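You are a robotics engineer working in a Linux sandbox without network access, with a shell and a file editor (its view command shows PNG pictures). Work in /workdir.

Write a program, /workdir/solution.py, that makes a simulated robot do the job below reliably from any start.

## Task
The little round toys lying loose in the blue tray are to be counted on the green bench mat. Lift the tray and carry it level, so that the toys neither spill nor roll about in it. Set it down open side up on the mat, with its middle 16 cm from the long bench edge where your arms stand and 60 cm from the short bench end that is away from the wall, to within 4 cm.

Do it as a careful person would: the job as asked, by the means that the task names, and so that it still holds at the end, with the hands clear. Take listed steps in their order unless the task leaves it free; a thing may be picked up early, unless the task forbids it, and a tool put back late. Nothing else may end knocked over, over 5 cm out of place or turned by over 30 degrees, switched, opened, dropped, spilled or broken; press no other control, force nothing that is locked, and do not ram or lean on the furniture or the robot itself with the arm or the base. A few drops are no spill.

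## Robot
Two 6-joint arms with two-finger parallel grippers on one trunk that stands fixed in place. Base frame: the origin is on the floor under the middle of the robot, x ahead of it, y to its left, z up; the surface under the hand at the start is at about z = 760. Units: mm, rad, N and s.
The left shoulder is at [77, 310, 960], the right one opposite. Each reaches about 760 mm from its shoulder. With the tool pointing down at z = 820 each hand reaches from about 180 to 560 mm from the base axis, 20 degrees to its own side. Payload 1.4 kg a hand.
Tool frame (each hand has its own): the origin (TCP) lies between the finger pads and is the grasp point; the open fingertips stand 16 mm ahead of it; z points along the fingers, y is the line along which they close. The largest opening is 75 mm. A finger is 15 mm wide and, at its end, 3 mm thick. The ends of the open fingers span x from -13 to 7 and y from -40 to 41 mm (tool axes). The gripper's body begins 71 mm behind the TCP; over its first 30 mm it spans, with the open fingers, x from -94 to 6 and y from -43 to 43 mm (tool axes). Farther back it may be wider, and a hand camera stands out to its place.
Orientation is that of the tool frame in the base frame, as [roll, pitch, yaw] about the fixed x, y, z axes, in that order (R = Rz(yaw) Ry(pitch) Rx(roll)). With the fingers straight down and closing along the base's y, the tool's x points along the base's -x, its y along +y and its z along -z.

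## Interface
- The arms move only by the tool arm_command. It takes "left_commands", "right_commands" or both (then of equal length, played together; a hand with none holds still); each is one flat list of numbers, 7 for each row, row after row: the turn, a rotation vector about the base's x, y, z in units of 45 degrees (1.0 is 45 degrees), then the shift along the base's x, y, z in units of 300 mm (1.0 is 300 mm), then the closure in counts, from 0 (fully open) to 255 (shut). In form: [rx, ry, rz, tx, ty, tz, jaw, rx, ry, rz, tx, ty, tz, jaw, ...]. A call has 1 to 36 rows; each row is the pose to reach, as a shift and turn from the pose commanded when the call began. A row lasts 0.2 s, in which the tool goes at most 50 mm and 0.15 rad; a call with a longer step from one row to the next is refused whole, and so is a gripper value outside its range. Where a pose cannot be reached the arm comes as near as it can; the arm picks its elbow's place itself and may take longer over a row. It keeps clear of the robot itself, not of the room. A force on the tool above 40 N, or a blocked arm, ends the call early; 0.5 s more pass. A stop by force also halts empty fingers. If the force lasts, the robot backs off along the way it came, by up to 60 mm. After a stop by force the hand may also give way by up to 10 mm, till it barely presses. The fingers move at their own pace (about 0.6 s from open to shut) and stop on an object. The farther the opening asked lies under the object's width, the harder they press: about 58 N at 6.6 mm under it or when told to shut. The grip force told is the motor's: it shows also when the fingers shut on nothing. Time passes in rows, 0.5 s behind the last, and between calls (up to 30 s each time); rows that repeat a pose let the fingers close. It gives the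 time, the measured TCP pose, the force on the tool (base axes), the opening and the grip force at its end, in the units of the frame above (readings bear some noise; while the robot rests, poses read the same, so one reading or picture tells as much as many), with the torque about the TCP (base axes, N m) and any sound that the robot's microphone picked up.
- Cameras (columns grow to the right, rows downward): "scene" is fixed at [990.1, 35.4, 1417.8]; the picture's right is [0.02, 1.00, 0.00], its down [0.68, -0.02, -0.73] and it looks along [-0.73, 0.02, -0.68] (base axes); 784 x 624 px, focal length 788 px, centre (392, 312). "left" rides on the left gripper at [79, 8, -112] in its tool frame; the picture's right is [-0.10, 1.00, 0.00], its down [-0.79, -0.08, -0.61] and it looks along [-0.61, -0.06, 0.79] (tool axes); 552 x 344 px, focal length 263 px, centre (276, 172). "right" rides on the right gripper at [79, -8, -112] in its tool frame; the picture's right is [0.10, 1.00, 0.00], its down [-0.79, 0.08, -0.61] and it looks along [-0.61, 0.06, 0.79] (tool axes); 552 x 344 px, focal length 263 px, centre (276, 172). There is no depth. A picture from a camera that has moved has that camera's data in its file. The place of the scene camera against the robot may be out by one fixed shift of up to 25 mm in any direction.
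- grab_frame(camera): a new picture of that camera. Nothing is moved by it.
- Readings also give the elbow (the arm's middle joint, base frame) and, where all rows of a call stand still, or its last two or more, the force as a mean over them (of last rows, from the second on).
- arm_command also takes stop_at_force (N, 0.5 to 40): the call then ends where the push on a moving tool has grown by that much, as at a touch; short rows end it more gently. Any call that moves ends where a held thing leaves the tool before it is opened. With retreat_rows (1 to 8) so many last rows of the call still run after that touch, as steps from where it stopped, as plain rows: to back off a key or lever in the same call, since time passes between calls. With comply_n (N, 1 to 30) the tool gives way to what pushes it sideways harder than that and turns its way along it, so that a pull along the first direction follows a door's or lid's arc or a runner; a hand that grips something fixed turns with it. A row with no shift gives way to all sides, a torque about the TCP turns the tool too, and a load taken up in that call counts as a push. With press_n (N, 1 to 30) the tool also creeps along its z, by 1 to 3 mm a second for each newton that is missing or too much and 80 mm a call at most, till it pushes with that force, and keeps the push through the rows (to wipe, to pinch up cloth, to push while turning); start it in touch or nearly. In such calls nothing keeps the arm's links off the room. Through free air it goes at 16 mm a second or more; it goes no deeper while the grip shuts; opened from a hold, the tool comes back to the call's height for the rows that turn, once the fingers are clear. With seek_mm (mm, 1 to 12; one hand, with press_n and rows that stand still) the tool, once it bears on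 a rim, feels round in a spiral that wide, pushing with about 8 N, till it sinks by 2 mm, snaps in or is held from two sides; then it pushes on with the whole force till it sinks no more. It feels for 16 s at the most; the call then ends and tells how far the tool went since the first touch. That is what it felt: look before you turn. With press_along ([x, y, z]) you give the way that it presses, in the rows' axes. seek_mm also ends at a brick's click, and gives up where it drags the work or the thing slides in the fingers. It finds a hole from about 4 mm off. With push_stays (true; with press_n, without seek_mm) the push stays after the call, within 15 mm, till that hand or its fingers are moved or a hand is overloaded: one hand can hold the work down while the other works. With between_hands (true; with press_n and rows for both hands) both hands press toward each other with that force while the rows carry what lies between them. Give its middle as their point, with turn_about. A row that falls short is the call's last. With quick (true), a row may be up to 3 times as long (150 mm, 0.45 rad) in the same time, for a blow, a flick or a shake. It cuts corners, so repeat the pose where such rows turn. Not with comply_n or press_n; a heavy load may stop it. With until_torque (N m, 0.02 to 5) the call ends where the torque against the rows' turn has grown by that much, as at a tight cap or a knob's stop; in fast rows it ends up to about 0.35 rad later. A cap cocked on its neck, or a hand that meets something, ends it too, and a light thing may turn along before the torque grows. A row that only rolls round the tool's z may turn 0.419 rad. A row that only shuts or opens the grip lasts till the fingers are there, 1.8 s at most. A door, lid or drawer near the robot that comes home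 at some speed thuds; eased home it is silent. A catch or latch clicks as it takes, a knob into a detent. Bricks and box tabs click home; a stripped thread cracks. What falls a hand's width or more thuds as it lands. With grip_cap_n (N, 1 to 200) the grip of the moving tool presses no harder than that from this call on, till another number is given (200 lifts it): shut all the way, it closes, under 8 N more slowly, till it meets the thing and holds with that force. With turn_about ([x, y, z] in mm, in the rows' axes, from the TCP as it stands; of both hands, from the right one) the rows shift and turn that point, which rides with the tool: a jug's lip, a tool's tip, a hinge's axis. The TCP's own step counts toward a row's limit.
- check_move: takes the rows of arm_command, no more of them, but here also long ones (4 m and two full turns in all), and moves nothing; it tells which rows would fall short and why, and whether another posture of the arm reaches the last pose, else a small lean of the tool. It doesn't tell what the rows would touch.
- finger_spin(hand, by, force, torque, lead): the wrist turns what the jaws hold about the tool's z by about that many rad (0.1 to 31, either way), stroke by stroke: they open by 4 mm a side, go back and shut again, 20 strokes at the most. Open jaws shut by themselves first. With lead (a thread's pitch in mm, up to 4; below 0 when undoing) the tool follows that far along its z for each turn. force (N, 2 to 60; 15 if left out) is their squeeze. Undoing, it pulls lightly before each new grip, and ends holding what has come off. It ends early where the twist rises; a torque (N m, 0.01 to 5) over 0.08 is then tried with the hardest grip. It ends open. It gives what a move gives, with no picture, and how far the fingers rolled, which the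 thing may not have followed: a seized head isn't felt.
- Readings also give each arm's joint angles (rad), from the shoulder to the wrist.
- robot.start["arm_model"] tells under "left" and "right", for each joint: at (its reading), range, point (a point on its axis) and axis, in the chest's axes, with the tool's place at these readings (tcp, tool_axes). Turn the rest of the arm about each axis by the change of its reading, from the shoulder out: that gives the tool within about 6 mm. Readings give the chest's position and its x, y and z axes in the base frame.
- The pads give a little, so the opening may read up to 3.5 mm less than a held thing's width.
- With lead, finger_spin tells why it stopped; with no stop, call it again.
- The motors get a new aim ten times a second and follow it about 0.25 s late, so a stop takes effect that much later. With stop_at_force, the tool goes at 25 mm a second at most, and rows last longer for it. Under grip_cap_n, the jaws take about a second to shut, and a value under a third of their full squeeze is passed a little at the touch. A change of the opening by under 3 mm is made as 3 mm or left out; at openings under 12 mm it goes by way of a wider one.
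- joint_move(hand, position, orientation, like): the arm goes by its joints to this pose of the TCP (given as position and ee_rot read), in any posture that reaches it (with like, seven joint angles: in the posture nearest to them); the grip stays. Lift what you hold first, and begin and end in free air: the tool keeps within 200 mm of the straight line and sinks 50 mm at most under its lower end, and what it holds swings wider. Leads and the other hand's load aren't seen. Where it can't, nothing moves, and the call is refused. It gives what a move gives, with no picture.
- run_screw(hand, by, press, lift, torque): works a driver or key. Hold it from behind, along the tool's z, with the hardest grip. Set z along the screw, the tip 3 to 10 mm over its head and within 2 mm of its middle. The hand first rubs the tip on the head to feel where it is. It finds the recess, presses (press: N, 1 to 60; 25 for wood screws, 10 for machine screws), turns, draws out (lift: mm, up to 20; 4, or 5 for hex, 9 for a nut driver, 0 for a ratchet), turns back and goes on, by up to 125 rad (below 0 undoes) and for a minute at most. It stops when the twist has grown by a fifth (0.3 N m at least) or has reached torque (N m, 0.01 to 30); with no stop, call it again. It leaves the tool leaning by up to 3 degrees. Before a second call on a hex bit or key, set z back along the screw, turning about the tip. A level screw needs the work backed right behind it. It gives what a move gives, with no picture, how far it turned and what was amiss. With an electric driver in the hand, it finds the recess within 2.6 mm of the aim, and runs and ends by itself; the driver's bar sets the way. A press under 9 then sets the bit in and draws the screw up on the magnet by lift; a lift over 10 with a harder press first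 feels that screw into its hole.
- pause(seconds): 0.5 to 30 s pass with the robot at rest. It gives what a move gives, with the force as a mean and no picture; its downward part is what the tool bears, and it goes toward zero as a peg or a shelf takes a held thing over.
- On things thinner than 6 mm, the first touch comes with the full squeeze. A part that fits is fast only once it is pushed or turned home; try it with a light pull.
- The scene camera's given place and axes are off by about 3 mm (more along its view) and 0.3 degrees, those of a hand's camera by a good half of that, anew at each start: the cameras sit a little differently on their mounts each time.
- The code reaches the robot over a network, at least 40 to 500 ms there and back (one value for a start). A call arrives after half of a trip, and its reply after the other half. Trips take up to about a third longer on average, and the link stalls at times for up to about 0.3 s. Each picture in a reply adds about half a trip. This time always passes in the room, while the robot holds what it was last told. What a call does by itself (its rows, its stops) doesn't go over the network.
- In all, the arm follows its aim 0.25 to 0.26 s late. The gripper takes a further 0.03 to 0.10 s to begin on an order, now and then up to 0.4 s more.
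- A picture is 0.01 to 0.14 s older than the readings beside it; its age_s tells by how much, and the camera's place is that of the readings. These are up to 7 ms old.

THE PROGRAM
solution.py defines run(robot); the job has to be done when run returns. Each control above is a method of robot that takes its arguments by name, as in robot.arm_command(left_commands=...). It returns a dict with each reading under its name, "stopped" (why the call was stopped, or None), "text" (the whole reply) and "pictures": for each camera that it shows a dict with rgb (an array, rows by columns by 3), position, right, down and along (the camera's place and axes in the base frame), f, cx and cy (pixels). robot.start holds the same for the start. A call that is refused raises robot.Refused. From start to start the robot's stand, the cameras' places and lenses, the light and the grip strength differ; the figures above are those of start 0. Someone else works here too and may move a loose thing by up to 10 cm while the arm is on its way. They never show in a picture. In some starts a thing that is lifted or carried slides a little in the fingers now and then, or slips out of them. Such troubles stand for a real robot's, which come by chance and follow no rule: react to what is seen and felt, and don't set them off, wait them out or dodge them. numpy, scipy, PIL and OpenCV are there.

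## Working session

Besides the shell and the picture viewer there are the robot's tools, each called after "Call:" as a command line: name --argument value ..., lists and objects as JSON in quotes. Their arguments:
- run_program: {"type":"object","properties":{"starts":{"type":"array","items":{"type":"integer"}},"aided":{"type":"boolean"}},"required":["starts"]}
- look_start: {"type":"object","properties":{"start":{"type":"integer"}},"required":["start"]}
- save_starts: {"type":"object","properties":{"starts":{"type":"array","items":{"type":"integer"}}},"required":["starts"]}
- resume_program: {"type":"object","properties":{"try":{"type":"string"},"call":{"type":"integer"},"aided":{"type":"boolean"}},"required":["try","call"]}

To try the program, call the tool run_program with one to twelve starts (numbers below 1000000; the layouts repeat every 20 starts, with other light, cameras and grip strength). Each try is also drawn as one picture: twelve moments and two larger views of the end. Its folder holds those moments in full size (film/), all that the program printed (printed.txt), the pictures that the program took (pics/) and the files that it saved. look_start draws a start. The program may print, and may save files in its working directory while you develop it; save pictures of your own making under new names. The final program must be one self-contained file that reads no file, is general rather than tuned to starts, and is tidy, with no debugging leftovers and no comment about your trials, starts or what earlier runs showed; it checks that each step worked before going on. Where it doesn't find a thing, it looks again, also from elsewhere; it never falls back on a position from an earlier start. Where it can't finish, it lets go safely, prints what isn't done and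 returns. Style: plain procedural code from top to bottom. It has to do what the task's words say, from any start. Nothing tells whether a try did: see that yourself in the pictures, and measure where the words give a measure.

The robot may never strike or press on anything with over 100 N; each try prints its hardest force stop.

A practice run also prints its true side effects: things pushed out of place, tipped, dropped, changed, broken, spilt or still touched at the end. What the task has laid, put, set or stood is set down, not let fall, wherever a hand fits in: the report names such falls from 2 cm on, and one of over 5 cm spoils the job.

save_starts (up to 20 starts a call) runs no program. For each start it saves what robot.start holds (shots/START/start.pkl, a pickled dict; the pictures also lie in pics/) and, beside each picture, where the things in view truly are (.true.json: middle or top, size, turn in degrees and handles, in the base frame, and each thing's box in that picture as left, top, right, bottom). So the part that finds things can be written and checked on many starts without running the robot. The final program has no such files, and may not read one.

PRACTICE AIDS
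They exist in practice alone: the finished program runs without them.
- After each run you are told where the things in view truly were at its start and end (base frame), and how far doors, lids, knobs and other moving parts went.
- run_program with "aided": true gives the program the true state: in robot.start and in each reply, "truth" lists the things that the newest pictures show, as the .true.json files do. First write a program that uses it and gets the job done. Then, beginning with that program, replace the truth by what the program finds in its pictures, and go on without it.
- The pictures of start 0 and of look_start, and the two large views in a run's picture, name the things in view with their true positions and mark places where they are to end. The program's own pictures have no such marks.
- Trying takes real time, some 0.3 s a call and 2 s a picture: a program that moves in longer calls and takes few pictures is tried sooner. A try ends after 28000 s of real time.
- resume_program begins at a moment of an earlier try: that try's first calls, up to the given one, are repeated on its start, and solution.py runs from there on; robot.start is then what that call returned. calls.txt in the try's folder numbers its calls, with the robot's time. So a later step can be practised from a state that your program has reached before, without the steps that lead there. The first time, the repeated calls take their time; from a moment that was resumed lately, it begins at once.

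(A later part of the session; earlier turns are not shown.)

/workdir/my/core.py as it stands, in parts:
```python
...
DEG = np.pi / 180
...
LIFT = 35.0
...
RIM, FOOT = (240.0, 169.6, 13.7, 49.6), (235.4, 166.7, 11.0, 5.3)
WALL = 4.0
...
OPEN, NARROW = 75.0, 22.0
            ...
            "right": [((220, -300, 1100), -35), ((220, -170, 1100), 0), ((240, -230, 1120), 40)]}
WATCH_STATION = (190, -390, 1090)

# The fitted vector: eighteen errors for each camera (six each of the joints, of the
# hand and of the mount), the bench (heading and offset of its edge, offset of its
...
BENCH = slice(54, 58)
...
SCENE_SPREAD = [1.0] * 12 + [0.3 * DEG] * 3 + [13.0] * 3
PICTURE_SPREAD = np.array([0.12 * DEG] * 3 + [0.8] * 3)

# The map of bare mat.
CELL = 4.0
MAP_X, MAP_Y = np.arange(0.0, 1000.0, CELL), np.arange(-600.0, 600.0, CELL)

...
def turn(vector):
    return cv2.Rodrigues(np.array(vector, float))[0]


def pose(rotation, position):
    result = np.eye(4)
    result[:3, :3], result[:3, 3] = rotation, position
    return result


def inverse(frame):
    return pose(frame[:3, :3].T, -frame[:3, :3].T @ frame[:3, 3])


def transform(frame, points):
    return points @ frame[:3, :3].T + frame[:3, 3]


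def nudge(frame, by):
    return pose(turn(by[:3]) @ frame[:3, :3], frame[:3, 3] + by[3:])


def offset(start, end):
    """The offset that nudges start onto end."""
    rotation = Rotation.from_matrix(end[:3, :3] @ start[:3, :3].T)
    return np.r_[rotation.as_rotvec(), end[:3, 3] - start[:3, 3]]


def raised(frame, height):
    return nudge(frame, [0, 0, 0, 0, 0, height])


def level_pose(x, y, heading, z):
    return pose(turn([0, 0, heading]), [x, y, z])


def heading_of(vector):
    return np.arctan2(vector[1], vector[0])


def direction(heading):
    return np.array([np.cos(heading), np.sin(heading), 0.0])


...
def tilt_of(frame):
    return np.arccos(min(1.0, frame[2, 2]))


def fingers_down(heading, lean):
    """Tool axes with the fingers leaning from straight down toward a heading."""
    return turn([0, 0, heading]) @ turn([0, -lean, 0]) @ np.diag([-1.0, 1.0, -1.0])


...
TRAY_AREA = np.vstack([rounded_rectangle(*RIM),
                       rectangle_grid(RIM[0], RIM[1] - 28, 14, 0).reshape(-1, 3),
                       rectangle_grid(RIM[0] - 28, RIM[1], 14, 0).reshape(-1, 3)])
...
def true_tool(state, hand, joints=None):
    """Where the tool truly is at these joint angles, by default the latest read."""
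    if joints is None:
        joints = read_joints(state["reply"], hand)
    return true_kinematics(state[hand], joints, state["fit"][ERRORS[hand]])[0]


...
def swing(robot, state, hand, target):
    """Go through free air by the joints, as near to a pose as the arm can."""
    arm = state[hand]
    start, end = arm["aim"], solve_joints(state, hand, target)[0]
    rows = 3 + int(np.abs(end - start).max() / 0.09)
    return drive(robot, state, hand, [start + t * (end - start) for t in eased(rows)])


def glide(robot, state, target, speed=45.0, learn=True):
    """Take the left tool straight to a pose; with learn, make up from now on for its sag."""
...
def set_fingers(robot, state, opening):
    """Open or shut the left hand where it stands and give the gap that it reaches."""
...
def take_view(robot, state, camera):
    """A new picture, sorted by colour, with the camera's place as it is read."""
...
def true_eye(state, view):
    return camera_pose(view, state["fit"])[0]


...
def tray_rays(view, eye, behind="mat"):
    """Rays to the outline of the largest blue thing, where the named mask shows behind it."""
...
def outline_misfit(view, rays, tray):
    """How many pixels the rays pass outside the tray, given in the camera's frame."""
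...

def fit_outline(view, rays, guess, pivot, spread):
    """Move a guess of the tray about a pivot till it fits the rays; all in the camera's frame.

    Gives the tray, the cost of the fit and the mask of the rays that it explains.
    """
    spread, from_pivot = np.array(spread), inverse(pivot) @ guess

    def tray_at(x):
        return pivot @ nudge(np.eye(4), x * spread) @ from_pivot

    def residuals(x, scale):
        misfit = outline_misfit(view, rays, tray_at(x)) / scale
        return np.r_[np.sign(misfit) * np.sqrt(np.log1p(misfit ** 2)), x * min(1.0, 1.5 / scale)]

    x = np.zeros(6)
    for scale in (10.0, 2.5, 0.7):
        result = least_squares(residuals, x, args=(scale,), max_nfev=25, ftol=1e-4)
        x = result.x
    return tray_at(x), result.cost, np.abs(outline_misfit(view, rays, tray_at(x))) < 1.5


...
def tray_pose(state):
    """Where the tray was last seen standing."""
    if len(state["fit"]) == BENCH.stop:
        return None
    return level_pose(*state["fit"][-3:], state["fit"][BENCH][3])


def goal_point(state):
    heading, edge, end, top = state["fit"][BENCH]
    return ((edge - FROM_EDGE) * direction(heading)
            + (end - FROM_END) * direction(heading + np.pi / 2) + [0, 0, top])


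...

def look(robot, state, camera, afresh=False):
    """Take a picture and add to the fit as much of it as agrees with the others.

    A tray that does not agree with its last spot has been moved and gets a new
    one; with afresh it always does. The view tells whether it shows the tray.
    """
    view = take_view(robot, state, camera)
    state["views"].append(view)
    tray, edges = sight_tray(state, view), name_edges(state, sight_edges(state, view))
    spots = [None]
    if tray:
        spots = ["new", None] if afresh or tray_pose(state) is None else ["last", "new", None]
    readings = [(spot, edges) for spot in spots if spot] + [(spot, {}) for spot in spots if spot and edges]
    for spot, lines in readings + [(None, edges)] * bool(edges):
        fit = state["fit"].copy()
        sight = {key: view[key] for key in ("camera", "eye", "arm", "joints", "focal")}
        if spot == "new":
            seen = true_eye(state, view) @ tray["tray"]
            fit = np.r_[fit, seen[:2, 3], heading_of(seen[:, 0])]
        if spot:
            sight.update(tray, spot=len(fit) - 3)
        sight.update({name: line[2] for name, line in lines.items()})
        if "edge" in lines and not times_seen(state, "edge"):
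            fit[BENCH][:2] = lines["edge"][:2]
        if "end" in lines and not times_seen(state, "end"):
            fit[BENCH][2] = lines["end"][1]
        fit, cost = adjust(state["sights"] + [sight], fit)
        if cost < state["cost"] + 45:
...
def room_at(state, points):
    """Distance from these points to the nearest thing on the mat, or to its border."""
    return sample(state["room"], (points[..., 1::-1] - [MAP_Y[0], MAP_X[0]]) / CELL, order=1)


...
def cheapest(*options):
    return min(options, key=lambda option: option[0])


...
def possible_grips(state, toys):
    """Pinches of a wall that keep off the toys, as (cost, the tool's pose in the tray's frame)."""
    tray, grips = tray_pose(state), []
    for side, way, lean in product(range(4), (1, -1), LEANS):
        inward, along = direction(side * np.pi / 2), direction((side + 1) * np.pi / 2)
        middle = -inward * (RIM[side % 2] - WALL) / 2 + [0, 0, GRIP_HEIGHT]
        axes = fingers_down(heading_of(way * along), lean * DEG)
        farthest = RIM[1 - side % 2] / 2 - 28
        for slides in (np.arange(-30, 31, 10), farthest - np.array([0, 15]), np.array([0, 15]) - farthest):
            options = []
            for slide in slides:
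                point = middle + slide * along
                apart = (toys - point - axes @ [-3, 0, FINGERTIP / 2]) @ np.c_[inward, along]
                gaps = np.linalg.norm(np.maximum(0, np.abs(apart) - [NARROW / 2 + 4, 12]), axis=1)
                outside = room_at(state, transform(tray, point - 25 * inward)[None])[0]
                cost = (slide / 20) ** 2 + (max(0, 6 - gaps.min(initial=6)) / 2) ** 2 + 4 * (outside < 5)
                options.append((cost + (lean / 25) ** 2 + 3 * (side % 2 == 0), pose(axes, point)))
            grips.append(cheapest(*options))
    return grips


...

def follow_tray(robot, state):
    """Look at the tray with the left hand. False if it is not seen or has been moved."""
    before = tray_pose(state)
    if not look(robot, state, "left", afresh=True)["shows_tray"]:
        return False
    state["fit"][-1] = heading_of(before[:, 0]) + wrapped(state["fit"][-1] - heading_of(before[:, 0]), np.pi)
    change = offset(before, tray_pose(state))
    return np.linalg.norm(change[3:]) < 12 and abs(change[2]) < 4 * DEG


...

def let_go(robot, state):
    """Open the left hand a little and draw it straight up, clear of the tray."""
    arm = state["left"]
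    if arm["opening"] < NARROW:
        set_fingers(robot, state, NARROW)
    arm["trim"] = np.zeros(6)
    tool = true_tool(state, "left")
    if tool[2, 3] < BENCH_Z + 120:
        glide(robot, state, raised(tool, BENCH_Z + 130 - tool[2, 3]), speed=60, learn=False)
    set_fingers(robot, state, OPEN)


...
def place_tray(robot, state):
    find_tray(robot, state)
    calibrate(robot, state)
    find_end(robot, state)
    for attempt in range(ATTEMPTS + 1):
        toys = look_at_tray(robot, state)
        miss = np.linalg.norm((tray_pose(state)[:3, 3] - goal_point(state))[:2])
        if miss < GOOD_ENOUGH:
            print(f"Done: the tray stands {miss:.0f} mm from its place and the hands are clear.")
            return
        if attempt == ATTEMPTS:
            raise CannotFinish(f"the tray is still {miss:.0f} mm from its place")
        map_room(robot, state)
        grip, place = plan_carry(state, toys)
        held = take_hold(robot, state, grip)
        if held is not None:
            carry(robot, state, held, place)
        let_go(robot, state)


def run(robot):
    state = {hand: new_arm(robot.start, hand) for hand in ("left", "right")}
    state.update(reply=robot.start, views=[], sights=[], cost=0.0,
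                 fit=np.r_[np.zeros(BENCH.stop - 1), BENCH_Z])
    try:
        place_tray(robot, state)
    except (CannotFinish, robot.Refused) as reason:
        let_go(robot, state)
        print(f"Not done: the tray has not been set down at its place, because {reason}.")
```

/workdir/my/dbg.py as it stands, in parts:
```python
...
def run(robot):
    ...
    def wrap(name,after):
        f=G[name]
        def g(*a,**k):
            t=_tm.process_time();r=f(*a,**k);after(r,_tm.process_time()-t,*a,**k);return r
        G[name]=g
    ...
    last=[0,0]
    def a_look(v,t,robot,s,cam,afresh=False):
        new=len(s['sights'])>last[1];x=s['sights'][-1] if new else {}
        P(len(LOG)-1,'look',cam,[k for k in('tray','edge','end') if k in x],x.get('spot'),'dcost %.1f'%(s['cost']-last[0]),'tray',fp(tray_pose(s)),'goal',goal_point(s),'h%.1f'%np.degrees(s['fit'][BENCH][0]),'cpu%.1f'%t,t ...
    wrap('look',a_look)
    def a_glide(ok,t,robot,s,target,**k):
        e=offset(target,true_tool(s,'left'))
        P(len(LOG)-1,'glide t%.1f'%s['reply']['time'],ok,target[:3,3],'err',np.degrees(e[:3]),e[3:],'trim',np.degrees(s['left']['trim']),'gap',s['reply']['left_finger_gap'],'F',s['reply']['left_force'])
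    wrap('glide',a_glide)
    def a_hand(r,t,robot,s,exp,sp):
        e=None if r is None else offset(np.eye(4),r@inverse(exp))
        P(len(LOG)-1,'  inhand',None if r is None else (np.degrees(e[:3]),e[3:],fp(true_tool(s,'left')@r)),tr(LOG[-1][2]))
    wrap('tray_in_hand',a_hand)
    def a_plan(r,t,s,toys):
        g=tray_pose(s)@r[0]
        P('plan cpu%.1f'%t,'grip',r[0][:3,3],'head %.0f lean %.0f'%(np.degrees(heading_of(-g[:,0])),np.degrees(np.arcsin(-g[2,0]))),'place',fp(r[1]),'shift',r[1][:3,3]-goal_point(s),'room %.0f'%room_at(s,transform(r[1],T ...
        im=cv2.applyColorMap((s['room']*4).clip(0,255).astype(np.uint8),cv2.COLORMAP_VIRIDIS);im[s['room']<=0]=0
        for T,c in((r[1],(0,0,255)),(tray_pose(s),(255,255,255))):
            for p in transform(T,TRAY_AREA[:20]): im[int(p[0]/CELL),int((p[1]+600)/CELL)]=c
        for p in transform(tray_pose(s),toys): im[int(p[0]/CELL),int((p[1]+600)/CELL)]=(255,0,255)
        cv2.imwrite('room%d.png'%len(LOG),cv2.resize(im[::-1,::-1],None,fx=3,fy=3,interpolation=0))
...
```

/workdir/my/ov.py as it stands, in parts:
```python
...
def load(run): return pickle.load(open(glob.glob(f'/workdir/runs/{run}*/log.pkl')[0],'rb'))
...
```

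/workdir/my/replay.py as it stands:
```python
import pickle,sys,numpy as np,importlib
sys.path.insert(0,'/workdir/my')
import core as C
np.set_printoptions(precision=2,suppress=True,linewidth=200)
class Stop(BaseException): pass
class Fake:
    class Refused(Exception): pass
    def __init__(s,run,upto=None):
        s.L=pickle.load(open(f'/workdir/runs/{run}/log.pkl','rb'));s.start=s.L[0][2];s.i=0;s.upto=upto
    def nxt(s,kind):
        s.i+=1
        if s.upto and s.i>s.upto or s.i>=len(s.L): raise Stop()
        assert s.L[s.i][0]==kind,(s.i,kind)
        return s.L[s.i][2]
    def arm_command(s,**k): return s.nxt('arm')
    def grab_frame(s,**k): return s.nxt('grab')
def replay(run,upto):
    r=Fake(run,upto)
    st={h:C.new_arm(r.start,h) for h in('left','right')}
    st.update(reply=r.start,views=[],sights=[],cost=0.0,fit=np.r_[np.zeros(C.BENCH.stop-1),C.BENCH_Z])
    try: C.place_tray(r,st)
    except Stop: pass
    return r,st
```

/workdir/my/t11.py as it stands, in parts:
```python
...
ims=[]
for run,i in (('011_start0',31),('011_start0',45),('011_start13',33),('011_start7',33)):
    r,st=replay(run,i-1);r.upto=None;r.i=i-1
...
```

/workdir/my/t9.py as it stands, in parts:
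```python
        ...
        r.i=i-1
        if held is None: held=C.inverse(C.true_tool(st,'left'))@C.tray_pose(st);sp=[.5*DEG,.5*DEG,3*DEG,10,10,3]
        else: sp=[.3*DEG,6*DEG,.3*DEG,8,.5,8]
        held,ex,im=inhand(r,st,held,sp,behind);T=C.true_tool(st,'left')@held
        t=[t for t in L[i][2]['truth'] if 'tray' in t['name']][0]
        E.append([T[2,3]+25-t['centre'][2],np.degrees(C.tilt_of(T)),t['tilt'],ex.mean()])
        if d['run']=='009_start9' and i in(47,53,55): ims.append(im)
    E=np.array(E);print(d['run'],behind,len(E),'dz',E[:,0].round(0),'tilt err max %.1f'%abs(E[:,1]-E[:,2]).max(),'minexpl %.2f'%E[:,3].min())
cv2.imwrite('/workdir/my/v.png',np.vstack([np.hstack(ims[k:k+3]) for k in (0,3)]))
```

View /workdir/my/v.png

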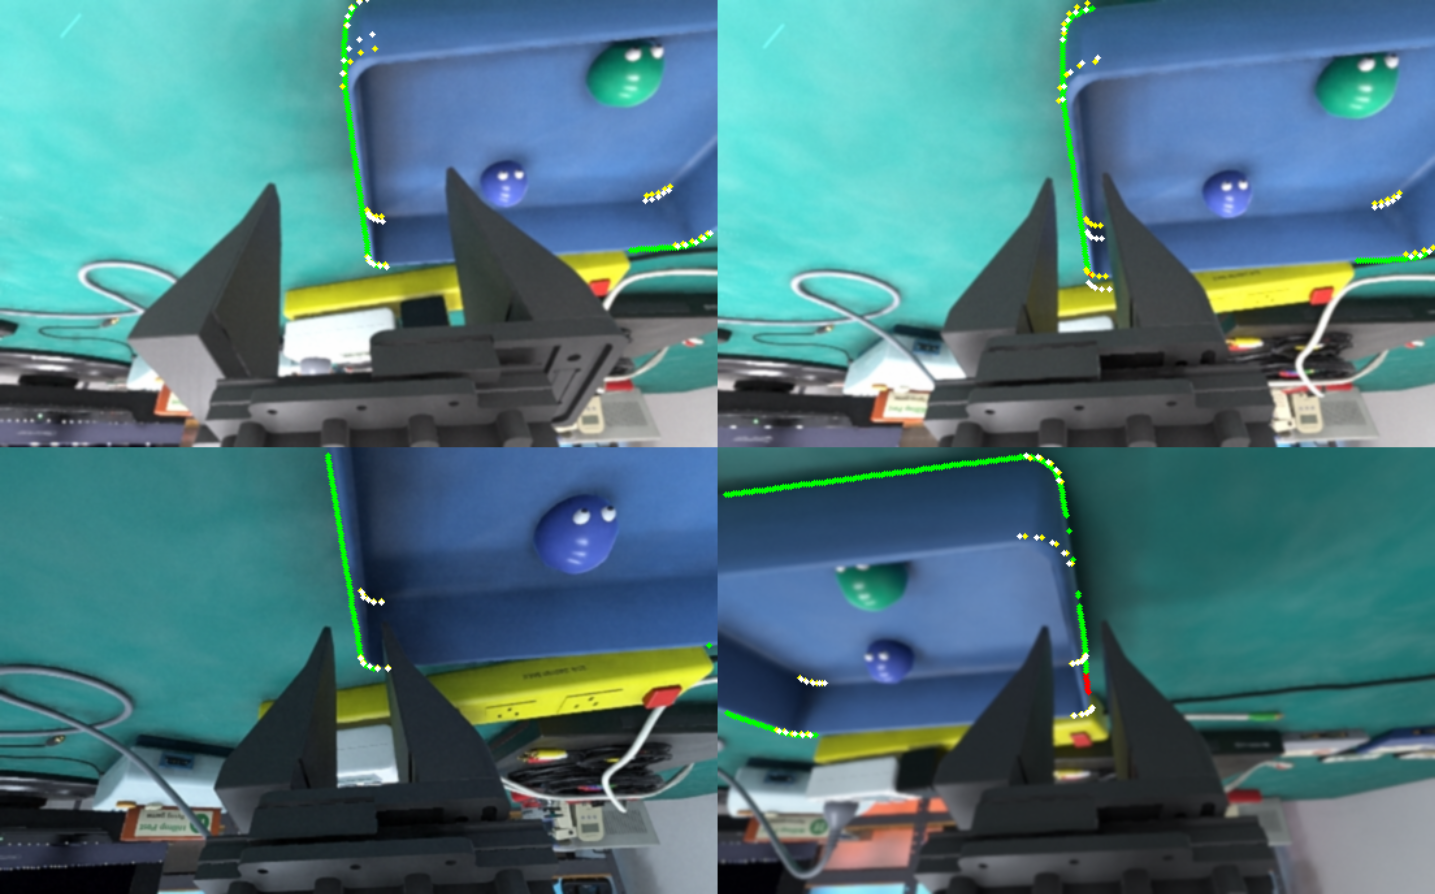

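```bash
cd /workdir && python3 - <<'E'
s=open('my/core.py').read()
# look: no afresh
s=s.replace('''def look(robot, state, camera, afresh=False):
    """Take a picture and add to the fit as much of it as agrees with the others.

    A tray that does not agree with its last spot has been moved and gets a new
    one; with afresh it always does. The view tells whether it shows the tray.
    """''','''def look(robot, state, camera):
    """Take a picture and add to the fit as much of it as agrees with the others.

    A tray that does not agree with its last spot has been moved and gets a new
    one. The view tells whether it shows the tray.
    """''')
s=s.replace('''    spots = [None]
    if tray:
        spots = ["new", None] if afresh or tray_pose(state) is None else ["last", "new", None]
    readings = [(spot, edges) for spot in spots if spot] + [(spot, {}) for spot in spots if spot and edges]
    for spot, lines in readings + [(None, edges)] * bool(edges):
''','''    spots = [] if not tray else ["new"] if tray_pose(state) is None else ["last", "new"]
    readings = [(spot, edges) for spot in spots]
    if edges:
        readings += [(spot, {}) for spot in spots] + [(None, edges)]
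    for spot, lines in readings:
''')
s=s.replace('''            seen = true_eye(state, view) @ tray["tray"]
            fit = np.r_[fit, seen[:2, 3], heading_of(seen[:, 0])]
''','''            fit = with_spot(fit, true_eye(state, view) @ tray["tray"])
''')
s=s.replace('''def goal_point(state):''','''def with_spot(fit, tray):
    return np.r_[fit, tray[:2, 3], heading_of(tray[:, 0])]


def goal_point(state):''')
old=s[s.index("def follow_tray(robot, state):"):s.index("def let_go(robot, state):")]
new='''def sight_close(robot, state, expected, pivot, spread):
    """The tray as the left hand's camera sees it near where it is expected, or None; in the tool's frame."""
    view = take_view(robot, state, "left")
    rays = tray_rays(view, true_eye(state, view), behind="clear")
    if len(rays) < 40:
        return None
    tool = inverse(state["left"]["camera"])
    tray, _, explained = fit_outline(view, rays, tool @ expected, tool @ pivot, spread)
    return inverse(tool) @ tray if explained.mean() > 0.65 else None


def follow_tray(robot, state):
    """The standing tray in the left tool's frame, or None if it is not seen where it was."""
    tool = true_tool(state, "left")
    expected = inverse(tool) @ tray_pose(state)
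    seen = sight_close(robot, state, expected, expected, STANDING_SPREAD)
    if seen is None:
        return None
    change = offset(expected, seen)
    if np.linalg.norm(change[3:]) > 15 or np.linalg.norm(change[:3]) > 4 * DEG:
        return None
    state["fit"] = with_spot(state["fit"], tool @ seen)
    return seen


def take_hold(robot, state, grip):
    """Pinch the tray's wall. Gives the tray in the tool's frame, or None if that did not work."""
    backward = np.r_[0, 0, 0, -80 * direction(heading_of(-(tray_pose(state) @ grip)[:, 0]))]
    swing(robot, state, "left", nudge(raised(tray_pose(state) @ grip, 110), backward))
    for height, opening, speed in ((62, OPEN, 90), (45, NARROW, 45)):
        if follow_tray(robot, state) is None:
            return None
        state["left"]["opening"] = opening
        glide(robot, state, raised(tray_pose(state) @ grip, height), speed)
    if follow_tray(robot, state) is None:
        return None
    for height in (45, 20, 0):
        target = raised(tray_pose(state) @ grip, height)
        for _ in range(3):
            if not glide(robot, state, target, speed=30):
                return None
            miss = (inverse(target) @ true_tool(state, "left"))[:3, 3]
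            if abs(miss[1]) < 2.5 and np.linalg.norm(miss) < 7:
                break
        if abs(miss[1]) > 5 or np.linalg.norm(miss) > 12:
            return None
    if follow_tray(robot, state) is None or not WALL / 2 < set_fingers(robot, state, 0.0) < WALL + 3:
        return None
    return follow_tray(robot, state)


def still_held(state):
    return state["reply"]["left_finger_gap"] > WALL / 2


def check_slip(robot, state, held):
    """How the tray sits in the fingers now."""
    seen = sight_close(robot, state, held, np.eye(4), SLIP_SPREAD) if still_held(state) else None
    return held if seen is None else seen


def spot_under(state, held):
    """The pose of the tray standing right under where it is held."""
    tray = true_tool(state, "left") @ held
    return level_pose(*tray[:2, 3], heading_of(tray[:, 0]), state["fit"][BENCH][3])


def set_down(robot, state, held, spot):
    """Lower the tray till it stands on the mat."""
    for height in (20, 7):
        if still_held(state) and (true_tool(state, "left") @ held)[2, 3] > spot[2, 3] + height:
            glide(robot, state, raised(spot, height) @ inverse(held), speed=30)
            held = check_slip(robot, state, held)
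    for depth in (3, 7):
        if still_held(state):
            glide(robot, state, raised(spot, -depth) @ inverse(held), speed=15, learn=False)
            if (true_tool(state, "left") @ held)[2, 3] < spot[2, 3] + 3:
                break
    state["fit"] = with_spot(state["fit"], spot)


def carry(robot, state, held, place):
    """Lift the tray, carry it level and set it down, early if the grip gets poor."""
    start = spot_under(state, held)
    way = offset(start, place)
    legs = 1 + int(max(np.linalg.norm(way[3:]) / 50, abs(way[2]) / (10 * DEG)))
    route = [(start, 4), (start, 18)] + [(nudge(start, way * k / legs), LIFT) for k in range(legs + 1)]
    end = None
    try:
        for spot, height in route:
            if not glide(robot, state, raised(spot, height) @ inverse(held)) or not still_held(state):
                print("The arm was stopped." if still_held(state) else "The tray slipped out of the fingers.")
                break
            held = check_slip(robot, state, held)
            bite = RIM[3] - inverse(held)[2, 3]
            if bite < 0 or (bite < 8 and room_at(state, transform(spot, TRAY_AREA)).min() > 3):
                print("The tray slid in the fingers and is set down for a new grip.")
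                break
        else:
            end = place
    finally:
        set_down(robot, state, held, spot_under(state, held) if end is None else end)


'''
s=s.replace(old,new)
s=s.replace('''PICTURE_SPREAD = np.array([0.12 * DEG] * 3 + [0.8] * 3)
''','''PICTURE_SPREAD = np.array([0.12 * DEG] * 3 + [0.8] * 3)
# How the tray may be off: standing, in its own frame; between the fingers, in the tool's.
STANDING_SPREAD = [0.3 * DEG, 0.3 * DEG, 3 * DEG, 8, 8, 1.5]
SLIP_SPREAD = [0.3 * DEG, 6 * DEG, 0.3 * DEG, 8, 0.5, 8]
''')
s=s.replace('''        if held is not None:
            carry(robot, state, held, place)
        let_go''','''        if held is None:
            state["failures"].append(tray_pose(state) @ grip)
        else:
            carry(robot, state, held, place)
        let_go''')
s=s.replace("views=[], sights=[], cost=0.0,","views=[], sights=[], cost=0.0, failures=[],")
s=s.replace('''            grips.append(cheapest(*options))
''','''            cost, grip = cheapest(*options)
            changes = [offset(failure, tray @ grip) * np.repeat([50, 1], 3) for failure in state["failures"]]
            grips.append((cost + 1.5 * sum(np.linalg.norm(change) < 50 for change in changes), grip))
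''')
open('my/core.py','w').write(s)
d=open('my/dbg.py').read()
d=d.replace("def a_look(v,t,robot,s,cam,afresh=False)","def a_look(v,t,robot,s,cam)")
d=d.replace("def a_glide(ok,t,robot,s,target,**k)","def a_glide(ok,t,robot,s,target,*a,**k)")
d=d.replace("def a_hand(r,t,robot,s,exp,sp)","def a_hand(r,t,robot,s,exp,piv,sp)").replace("wrap('tray_in_hand'","wrap('sight_close'")
open('my/dbg.py','w').write(d)
r=open('my/replay.py').read().replace("cost=0.0,","cost=0.0,failures=[],");open('my/replay.py','w').write(r)
E
sed -n '/^def map_room/,/^def room_at/p' my/core.py | head -8
cat my/core.py my/dbg.py > solution.py && cat >> solution.py <<'E'

_pg=possible_grips
def possible_grips(state,toys):
    return [g for g in _pg(state,toys) if (abs(g[1][0,3])>110 and abs(g[1][1,3])>40) or (70<abs(g[1][0,3])<110)]
E
python3 -m pyflakes my/core.py 2>&1 | head
```

```text
def map_room(robot, state):
    """Look over the place and note for each cell of the bench how far the bare mat reaches."""
    goal = goal_point(state)
    away = direction(heading_of(goal - WATCH_STATION))
    for along in (-85, 75):
        aim_camera(robot, state, "right", WATCH_STATION, goal + along * away)
        look(robot, state, "right")
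    cells = np.stack([*np.meshgrid(MAP_X, MAP_Y, indexing="ij"), np.full((len(MAP_X), len(MAP_Y)), goal[2])], axis=-1)
python3.13: No module named pyflakes
```

Call:
run_program --starts '[0,13,7]' --aided true

```text
start 0: the program ran to its end; ended at 125 s after 72 calls; force stops 0; side effects: none; picture: runs/012_start0/film.png
truly, at the start (base frame, mm): parts tray middle [636.0, 99.0, 785.0], turned -45.0 degrees; bench top [594.0, -311.0, 760.0], turned -135.0 degrees; light pen plug middle [344.0, -343.0, 767.0], turned -45.0 degrees; light pen middle [305.0, -439.0, 767.0], turned -135.0 degrees; television mains cord middle [400.0, -501.0, 791.0]; television plug middle [675.0, -214.0, 857.0], turned -123.0 degrees; phono plug middle [489.0, -460.0, 765.0], turned 74.0 degrees; power meter middle [695.0, -183.0, 809.0], turned -123.0 degrees
truly, at the end (base frame, mm): parts tray middle [369.0, -168.0, 785.0], turned -62.0 degrees; bench top [594.0, -311.0, 760.0], turned -135.0 degrees; toy blob middle [365.0, -205.0, 777.0], turned -152.0 degrees; toy blob middle [367.0, -124.0, 777.0], turned -152.0 degrees; light pen plug middle [344.0, -343.0, 767.0], turned -45.0 degrees; light pen middle [305.0, -439.0, 767.0], turned -135.0 degrees; television mains cord middle [400.0, -501.0, 791.0]; light pen cord middle [171.0, -535.0, 763.0]; phono plug middle [489.0, -460.0, 765.0], turned 74.0 degrees; television remote middle [329.0, -612.0, 769.0], turned -31.0 degrees; television plug middle [675.0, -214.0, 857.0], turned -123.0 degrees; black lead middle [477.0, -571.0, 762.0]
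truly, parts that move: meter reset key slides from 0 (shut) to 1 (open) mm: -0 at the start, -0 to -0 on the way, -0 at the end; meter mode key slides from 0 (shut) to 1 (open) mm: -0 at the start, -0 to -0 on the way, -0 at the end; television remote seven key slides from 0 (shut) to 1 (open) mm: -0 at the start, -0 to -0 on the way, -0 at the end; television remote aspect key slides from 0 (shut) to 1 (open) mm: -0 at the start, -0 to -0 on the way, -0 at the end; television remote four key slides from 0 (shut) to 1 (open) mm: -0 at the start, -0 to -0 on the way, -0 at the end; television remote left key slides from 0 (shut) to 1 (open) mm: -0 at the start, -0 to -0 on the way, -0 at the end; television remote quieter key slides from 0 (shut) to 1 (open) mm: -0 at the start, -0 to -0 on the way, -0 at the end; television volume up key slides from 0 (shut) to 2 (open) mm: -0 at the start, -0 to -0 on the way, -0 at the end
Done: the tray stands 10 mm from its place and the hands are clear.

start 13: the program ran to its end; ended at 141 s after 106 calls; force stops 0; side effects: none; picture: runs/012_start13/film.png
truly, at the start (base frame, mm): parts tray middle [601.0, 134.0, 785.0], turned -45.0 degrees; bench top [559.0, -276.0, 760.0], turned -135.0 degrees; light pen plug middle [309.0, -308.0, 767.0], turned -45.0 degrees; television plug middle [640.0, -179.0, 857.0], turned -123.0 degrees; light pen middle [269.0, -404.0, 767.0], turned -135.0 degrees; power meter middle [660.0, -148.0, 809.0], turned -123.0 degrees; meter reset key middle [680.0, -153.0, 840.0], slid to -0.0 (shut 0.0, open 1.0); meter mode key middle [693.0, -133.0, 840.0], slid to -0.0 (shut 0.0, open 1.0); toy blob middle [615.0, 92.0, 777.0], turned -135.0 degrees; phono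 plug middle [453.0, -425.0, 765.0], turned 74.0 degrees; television mains cord middle [364.0, -466.0, 791.0]; power adapter middle [708.0, -67.0, 811.0], turned -123.0 degrees; console reset button middle [544.0, -437.0, 831.0], slid to -0.0 (shut 0.0, open 3.0); toy blob middle [587.0, 177.0, 777.0], turned -135.0 degrees; console power switch middle [576.0, -438.0, 832.0], slid to 12.0 (shut 0.0, open 12.0); power board middle [721.0, -54.0, 777.0], turned -123.0 degrees
truly, at the end (base frame, mm): parts tray middle [326.0, -121.0, 785.0], turned -49.0 degrees; bench top [559.0, -276.0, 760.0], turned -135.0 degrees; toy blob middle [315.0, -77.0, 777.0], turned -139.0 degrees; light pen plug middle [309.0, -308.0, 767.0], turned -45.0 degrees; toy blob middle [337.0, -164.0, 777.0], turned -139.0 degrees; light pen middle [269.0, -404.0, 767.0], turned -135.0 degrees; television mains cord middle [364.0, -466.0, 791.0]; light pen cord middle [136.0, -499.0, 763.0]; phono plug middle [453.0, -425.0, 765.0], turned 74.0 degrees; console reset button middle [544.0, -437.0, 831.0], slid to -0.0 (shut 0.0, open 3.0); television remote middle [293.0, -576.0, 769.0], turned -31.0 degrees; console power switch middle [576.0, -438.0, 832.0], slid to 12.0 (shut 0.0, open 12.0); black lead middle [441.0, -536.0, 762.0]; television plug middle [640.0, -179.0, 857.0], turned -123.0 degrees
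truly, parts that move: meter reset key slides from 0 (shut) to 1 (open) mm: -0 at the start, -0 to -0 on the way, -0 at the end; meter mode key slides from 0 (shut) to 1 (open) mm: -0 at the start, -0 to -0 on the way, -0 at the end; console reset button slides from 0 (shut) to 3 (open) mm: -0 at the start, -0 to -0 on the way, -0 at the end; console power switch slides from 0 (shut) to 12 (open) mm: 12 at the start, 12 to 12 on the way, 12 at the end; television volume up key slides from 0 (shut) to 2 (open) mm: -0 at the start, -0 to -0 on the way, -0 at the end; television down key slides from 0 (shut) to 2 (open) mm: -0 at the start, -0 to -0 on the way, -0 at the end; television remote aspect key slides from 0 (shut) to 1 (open) mm: -0 at the start, -0 to -0 on the way, -0 at the end; television remote seven key slides from 0 (shut) to 1 (open) mm: -0 at the start, -0 to -0 on the way, -0 at the end
The arm was stopped.
Done: the tray stands 5 mm from its place and the hands are clear.

start 7: the program ran to its end; ended at 118 s after 72 calls; force stops 0; side effects: none; picture: runs/012_start7/film.png
truly, at the start (base frame, mm): parts tray middle [566.0, 170.0, 785.0], turned -45.0 degrees; bench top [523.0, -240.0, 760.0], turned -135.0 degrees; light pen plug middle [274.0, -272.0, 767.0], turned -45.0 degrees; television plug middle [605.0, -143.0, 857.0], turned -123.0 degrees; light pen middle [234.0, -368.0, 767.0], turned -135.0 degrees; power meter middle [624.0, -113.0, 809.0], turned -123.0 degrees; meter reset key middle [644.0, -118.0, 840.0], slid to -0.0 (shut 0.0, open 1.0); phono plug middle [418.0, -389.0, 765.0], turned 74.0 degrees; television mains cord middle [329.0, -431.0, 791.0]; meter mode key middle [657.0, -98.0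, 840.0], slid to -0.0 (shut 0.0, open 1.0); console reset button middle [508.0, -402.0, 831.0], slid to -0.0 (shut 0.0, open 3.0); console power switch middle [540.0, -403.0, 832.0], slid to 12.0 (shut 0.0, open 12.0); power adapter middle [673.0, -31.0, 811.0], turned -123.0 degrees; gamepad plug middle [627.0, -296.0, 791.0], turned 179.0 degrees; toy blob middle [580.0, 127.0, 777.0], turned -135.0 degrees; power board middle [685.0, -19.0, 777.0], turned -123.0 degrees
truly, at the end (base frame, mm): parts tray middle [312.0, -98.0, 785.0], turned -26.0 degrees; bench top [523.0, -240.0, 760.0], turned -135.0 degrees; toy blob middle [285.0, -60.0, 777.0], turned -116.0 degrees; light pen plug middle [274.0, -272.0, 767.0], turned -45.0 degrees; toy blob middle [340.0, -132.0, 777.0], turned -116.0 degrees; light pen middle [234.0, -368.0, 767.0], turned -135.0 degrees; television mains cord middle [329.0, -431.0, 791.0]; television remote power key middle [280.0, -479.0, 779.0], slid to -0.0 (shut 0.0, open 1.0); television remote one key middle [271.0, -490.0, 779.0], slid to -0.0 (shut 0.0, open 1.0); television remote source key middle [303.0, -492.0, 779.0], slid to -0.0 (shut 0.0, open 1.0); television remote two key middle [284.0, -498.0, 779.0], slid to -0.0 (shut 0.0, open 1.0); television remote four key middle [264.0, -502.0, 779.0], slid to -0.0 (shut 0.0, open 1.0); phono plug middle [418.0, -389.0, 765.0], turned 74.0 degrees; television remote three key middle [297.0, -506.0, 779.0], slid to -0.0 (shut 0.0, open 1.0); television remote five key middle [277.0, -510.0, 779.0], slid to -0.0 (shut 0.0, open 1.0); television remote seven key middle [257.0, -514.0, 779.0], slid to -0.0 (shut 0.0, open 1.0)
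truly, parts that move: meter reset key slides from 0 (shut) to 1 (open) mm: -0 at the start, -0 to -0 on the way, -0 at the end; meter mode key slides from 0 (shut) to 1 (open) mm: -0 at the start, -0 to -0 on the way, -0 at the end; console reset button slides from 0 (shut) to 3 (open) mm: -0 at the start, -0 to -0 on the way, -0 at the end; console power switch slides from 0 (shut) to 12 (open) mm: 12 at the start, 12 to 12 on the way, 12 at the end; television up key slides from 0 (shut) to 2 (open) mm: -0 at the start, -0 to -0 on the way, -0 at the end; television remote aspect key slides from 0 (shut) to 1 (open) mm: -0 at the start, -0 to -0 on the way, -0 at the end; television remote left key slides from 0 (shut) to 1 (open) mm: -0 at the start, -0 to -0 on the way, -0 at the end; television remote quieter key slides from 0 (shut) to 1 (open) mm: -0 at the start, -0 to -0 on the way, -0 at the end
Done: the tray stands 19 mm from its place and the hands are clear.
```

```bash
cd /workdir && python3 my/summ.py 012; grep -h "^plan\|!!" runs/012*/dbg.txt | cut -c1-200
```

```text
012_start0 calls 73 err 9 yaw -62.0 maxtilt 5.0 maxlift 19.0 plans 1 out [] slides [(41, -8.1), (43, -3.9)] toymoves [(72, 10, 0)] moved [] None 0
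012_start7 calls 73 err 23 yaw -26.0 maxtilt 3.0 maxlift 26.0 plans 1 out [] slides [(41, -12.0), (43, -5.2), (45, 8.8)] toymoves [] moved [] None 0
012_start13 calls 107 err 7 yaw -49.0 maxtilt 5.0 maxlift 34.0 plans 2 out [] slides [(89, -8.0), (99, -3.7)] toymoves [] moved [] None 0
plan cpu0.9 grip [-118.    41.8   25. ] head -45 lean 18 place [ 364.3 -160.2  759.4   28.8    0. ] shift [0. 0. 0.] room 43 toycells 204
  !! 121.1 None ['left hand out of reach, approached as far as the arm can: row 9 (row 9: the arm would meet the other arm; short by 4.0 mm and 0.0 rad)']
  !! 123.9 None ['left hand out of reach, approached as far as the arm can: row 1 (row 1: the arm would meet the other arm; short by 7.0 mm and 0.0 rad)']
plan cpu2.0 grip [-118.   -41.8   25. ] head -45 lean 25 place [ 326.9 -121.8  760.5   48.9    0. ] shift [0. 4. 0.] room 20 toycells 205
  !! 85.7 None ['left hand out of reach, approached as far as the arm can: row 3 (row 3: the arm would meet the other arm; short by 7.0 mm and 0.0 rad)']
  !! 95.7 None ['left hand out of reach, approached as far as the arm can: row 5 (row 5: the arm would meet the other arm; short by 13.0 mm and 0.0 rad)']
plan cpu0.6 grip [118.   41.8  25. ] head -41 lean -0 place [ 327.9 -124.5  760.9   40.8    0. ] shift [0. 0. 0.] room 23 toycells 196
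plan cpu3.0 grip [118.   41.8  25. ] head -45 lean 25 place [302.3 -91.5 760.9  64.9   0. ] shift [12.  0.  0.] room 17 toycells 202
```

```bash
cd /workdir/my && cat > t12.py <<'E'
from replay import *
import glob,os,copy
DEG=C.DEG
if not os.path.exists('ih.pkl'):
    D=[]
    pc=C.plan_carry
    def stop(*a): raise Stop()
    C.plan_carry=stop
    for d in sorted(glob.glob('/workdir/runs/01[012]_*')):
        run=d.split('/')[-1]
        if run=='011_start0':continue
        r,st=replay(run,None);L=r.L;seq=[];closed=False
        for i in range(r.i+1,len(L)):
            if L[i][0]=='arm':
                st['reply']=L[i][2]
                if closed and L[i][2]['left_finger_gap']>15: break
                continue
            g=st['reply']['left_finger_gap']
            if L[i][1]['camera']!='left' or g<2: continue
            r.i=i-1;v=C.take_view(r,st,'left');rays=C.tray_rays(v,C.true_eye(st,v),'clear')
            t=[t for t in L[i][2]['truth'] if 'tray' in t['name']][0]
            seq.append((i,g<6,rays,C.true_tool(st,'left'),t));closed|=g<6
        D.append((run,C.tray_pose(st),st['left']['camera'],{'focal':v['focal']},seq))
    pickle.dump(D,open('ih.pkl','wb'))
D=pickle.load(open('ih.pkl','rb'))
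def fit_outline(view, rays, guess, pivot, spread,count):
    spread, from_pivot = np.array(spread), C.inverse(pivot) @ guess
    w=1 if count is None else np.sqrt(count/len(rays))
    def tray_at(x): return pivot @ C.nudge(np.eye(4), x * spread) @ from_pivot
    def residuals(x, scale):
        misfit = C.outline_misfit(view, rays, tray_at(x)) / scale
        return np.r_[w*np.sign(misfit) * np.sqrt(np.log1p(misfit ** 2)), x * min(1.0, 1.5 / scale)]
    x = np.zeros(6)
    for scale in (10.0, 2.5, 0.7):
        result = C.least_squares(residuals, x, args=(scale,), max_nfev=25, ftol=1e-4);x = result.x
    return tray_at(x), result.cost, np.abs(C.outline_misfit(view, rays, tray_at(x))) < 1.5
def test(count,level,SP):
    print('==',count,level,SP)
    for run,T,cam,view,seq in D:
        held=None;E=[];tc=C.inverse(cam)
        for i,closed,rays,tool,t in seq:
            if held is None:
                e=C.inverse(tool)@T
                tr,_,ex=fit_outline(view,rays,tc@e,tc@e,C.STANDING_SPREAD,count);s=cam@tr;W=tool@s
                T=C.level_pose(*W[:2,3],C.heading_of(W[:,0]),T[2,3])
                if closed: held=s
            else:
                pv=C.pose(C.turn([0,np.arctan2(held[0,2],held[2,2]),0]),[0,0,0]) if level else np.eye(4)
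                tr,_,ex=fit_outline(view,rays,tc@held,tc@pv,SP,count);held=cam@tr;W=tool@held
            if held is not None: E.append([W[2,3]+25-t['centre'][2],np.degrees(C.tilt_of(W))-t['tilt'],ex.mean()])
        E=np.array(E);print(run,'dz %.0f..%.0f'%(E[:,0].min(),E[:,0].max()),'tilt %.1f..%.1f'%(E[:,1].min(),E[:,1].max()),'expl %.2f'%E[:,2].min(),end=' | ' if run[-1] in '137' else '\n')
    print()
test(None,False,C.SLIP_SPREAD)
test(25,True,[.3*DEG,2*DEG,.3*DEG,1,.5,10])
test(10,True,[.3*DEG,2*DEG,.3*DEG,1,.5,10])
E
time python3 t12.py
```

```text
== None False [0.005235987755982988, 0.10471975511965978, 0.005235987755982988, 8, 0.5, 8]
010_start11 dz -3..0 tilt -0.8..0.5 expl 1.00 | 010_start12 dz 0..3 tilt -0.3..1.3 expl 1.00
010_start13 dz 1..4 tilt -0.9..0.2 expl 1.00 | 010_start14 dz -1..5 tilt -0.6..0.5 expl 1.00
010_start15 dz 1..5 tilt -0.8..0.4 expl 1.00
010_start16 dz -1..2 tilt -0.7..0.2 expl 1.00
010_start17 dz -1..-0 tilt -0.8..0.0 expl 1.00 | 010_start18 dz -2..-0 tilt -0.4..0.2 expl 1.00
010_start3 dz 0..2 tilt -0.3..0.7 expl 1.00 | 010_start7 dz -1..2 tilt -0.9..1.1 expl 1.00 | 011_start13 dz 1..4 tilt -0.7..0.6 expl 1.00 | 011_start7 dz 2..15 tilt -2.1..5.0 expl 0.93 | 012_start0 dz 1..13 tilt -4.7..2.9 expl 1.00
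012_start13 dz 0..5 tilt -0.8..0.2 expl 1.00 | 012_start7 dz 2..12 tilt -1.9..3.5 expl 0.89 | 
== 25 True [0.005235987755982988, 0.03490658503988659, 0.005235987755982988, 1, 0.5, 10]
010_start11 dz -3..0 tilt -0.8..0.5 expl 1.00 | 010_start12 dz 0..3 tilt -0.2..1.4 expl 1.00
010_start13 dz 1..4 tilt -0.8..0.3 expl 1.00 | 010_start14 dz -1..5 tilt -0.5..0.5 expl 1.00
010_start15 dz 1..5 tilt -0.7..0.3 expl 1.00
010_start16 dz -0..2 tilt -0.8..0.3 expl 1.00
010_start17 dz -1..-0 tilt -0.9..0.0 expl 1.00 | 010_start18 dz -1..-0 tilt -0.4..0.4 expl 1.00
010_start3 dz 0..2 tilt -0.5..0.7 expl 1.00 | 010_start7 dz -0..2 tilt -0.8..0.3 expl 1.00 | 011_start13 dz 1..4 tilt -0.8..0.6 expl 1.00 | 011_start7 dz 1..7 tilt -0.6..4.1 expl 0.90 | 012_start0 dz 0..5 tilt -0.2..0.7 expl 1.00
012_start13 dz 0..5 tilt -0.8..0.1 expl 1.00 | 012_start7 dz 1..4 tilt -0.6..0.4 expl 0.91 | 
== 10 True [0.005235987755982988, 0.03490658503988659, 0.005235987755982988, 1, 0.5, 10]
010_start11 dz -3..0 tilt -0.9..0.5 expl 1.00 | 010_start12 dz 0..4 tilt -0.2..1.4 expl 1.00
010_start13 dz 1..4 tilt -0.8..0.3 expl 1.00 | 010_start14 dz -1..5 tilt -0.6..0.5 expl 1.00
010_start15 dz 1..5 tilt -0.6..0.3 expl 1.00
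010_start16 dz -0..2 tilt -0.8..0.4 expl 1.00
010_start17 dz -1..-0 tilt -0.9..0.0 expl 1.00 | 010_start18 dz -1..-0 tilt -0.4..0.4 expl 1.00
010_start3 dz 0..2 tilt -0.6..0.7 expl 1.00 | 010_start7 dz -0..2 tilt -0.8..0.2 expl 1.00 | 011_start13 dz 1..4 tilt -0.8..0.6 expl 1.00 | 011_start7 dz 1..3 tilt -0.4..0.7 expl 0.90 | 012_start0 dz 0..4 tilt -0.1..0.9 expl 1.00
012_start13 dz 0..5 tilt -0.8..0.0 expl 1.00 | 012_start7 dz 1..4 tilt -0.4..0.6 expl 0.91 | 
real	0m26.822s
user	0m42.581s
sys	0m0.583s
```

```bash
cd /workdir && python3 - <<'E'
s=open('my/core.py').read()
s=s.replace("def fit_outline(view, rays, guess, pivot, spread):","def fit_outline(view, rays, guess, pivot, spread, weight=1.0):")
s=s.replace("return np.r_[np.sign(misfit) * np.sqrt(np.log1p(misfit ** 2)), x * min(1.0, 1.5 / scale)]",
"return np.r_[np.sign(misfit) * np.sqrt(weight * np.log1p(misfit ** 2)), x * min(1.0, 1.5 / scale)]")
s=s.replace("fit_outline(view, rays, tool @ expected, tool @ pivot, spread)","fit_outline(view, rays, tool @ expected, tool @ pivot, spread, 10 / len(rays))")
s=s.replace('''    """How the tray sits in the fingers now."""
    seen = sight_close(robot, state, held, np.eye(4), SLIP_SPREAD) if still_held(state) else None
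''','''    """How the tray sits in the fingers now; it can only slide down and swivel between them."""
    upright = pose(turn([0, np.arctan2(held[0, 2], held[2, 2]), 0]), [0, 0, 0])
    seen = sight_close(robot, state, held, upright, SLIP_SPREAD) if still_held(state) else None
''')
s=s.replace('''# How the tray may be off: standing, in its own frame; between the fingers, in the tool's.
''','''# How far the tray may be off from one close look to the next: standing, and between the fingers.
''')
s=s.replace("SLIP_SPREAD = [0.3 * DEG, 6 * DEG, 0.3 * DEG, 8, 0.5, 8]","SLIP_SPREAD = [0.3 * DEG, 2 * DEG, 0.3 * DEG, 1, 0.5, 10]")
s=s.replace('''        look(robot, state, "right")
    cells = np.stack([*np.meshgrid(MAP_X, MAP_Y, indexing="ij"), np.full((len(MAP_X), len(MAP_Y)), goal[2])], axis=-1)
''','''        look(robot, state, "right")
    swing(robot, state, "right", pose(fingers_down(-125 * DEG, 8 * DEG), RIGHT_REST))
    x, y = np.meshgrid(MAP_X, MAP_Y, indexing="ij")
    cells = np.stack([x, y, np.full_like(x, goal[2])], axis=-1)
''')
s=s.replace("WATCH_STATION = (190, -390, 1090)\n","WATCH_STATION = (190, -390, 1090)\nRIGHT_REST = (100, -460, 1000)          # out of the left arm's way\n")
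open('my/core.py','w').write(s)
E
cat my/core.py my/dbg.py > solution.py && cat >> solution.py <<'E'

_pg=possible_grips
def possible_grips(state,toys):
    return [g for g in _pg(state,toys) if (abs(g[1][0,3])>110 and abs(g[1][1,3])>40) or (70<abs(g[1][0,3])<110)]
E
```

```text
(no output)
```

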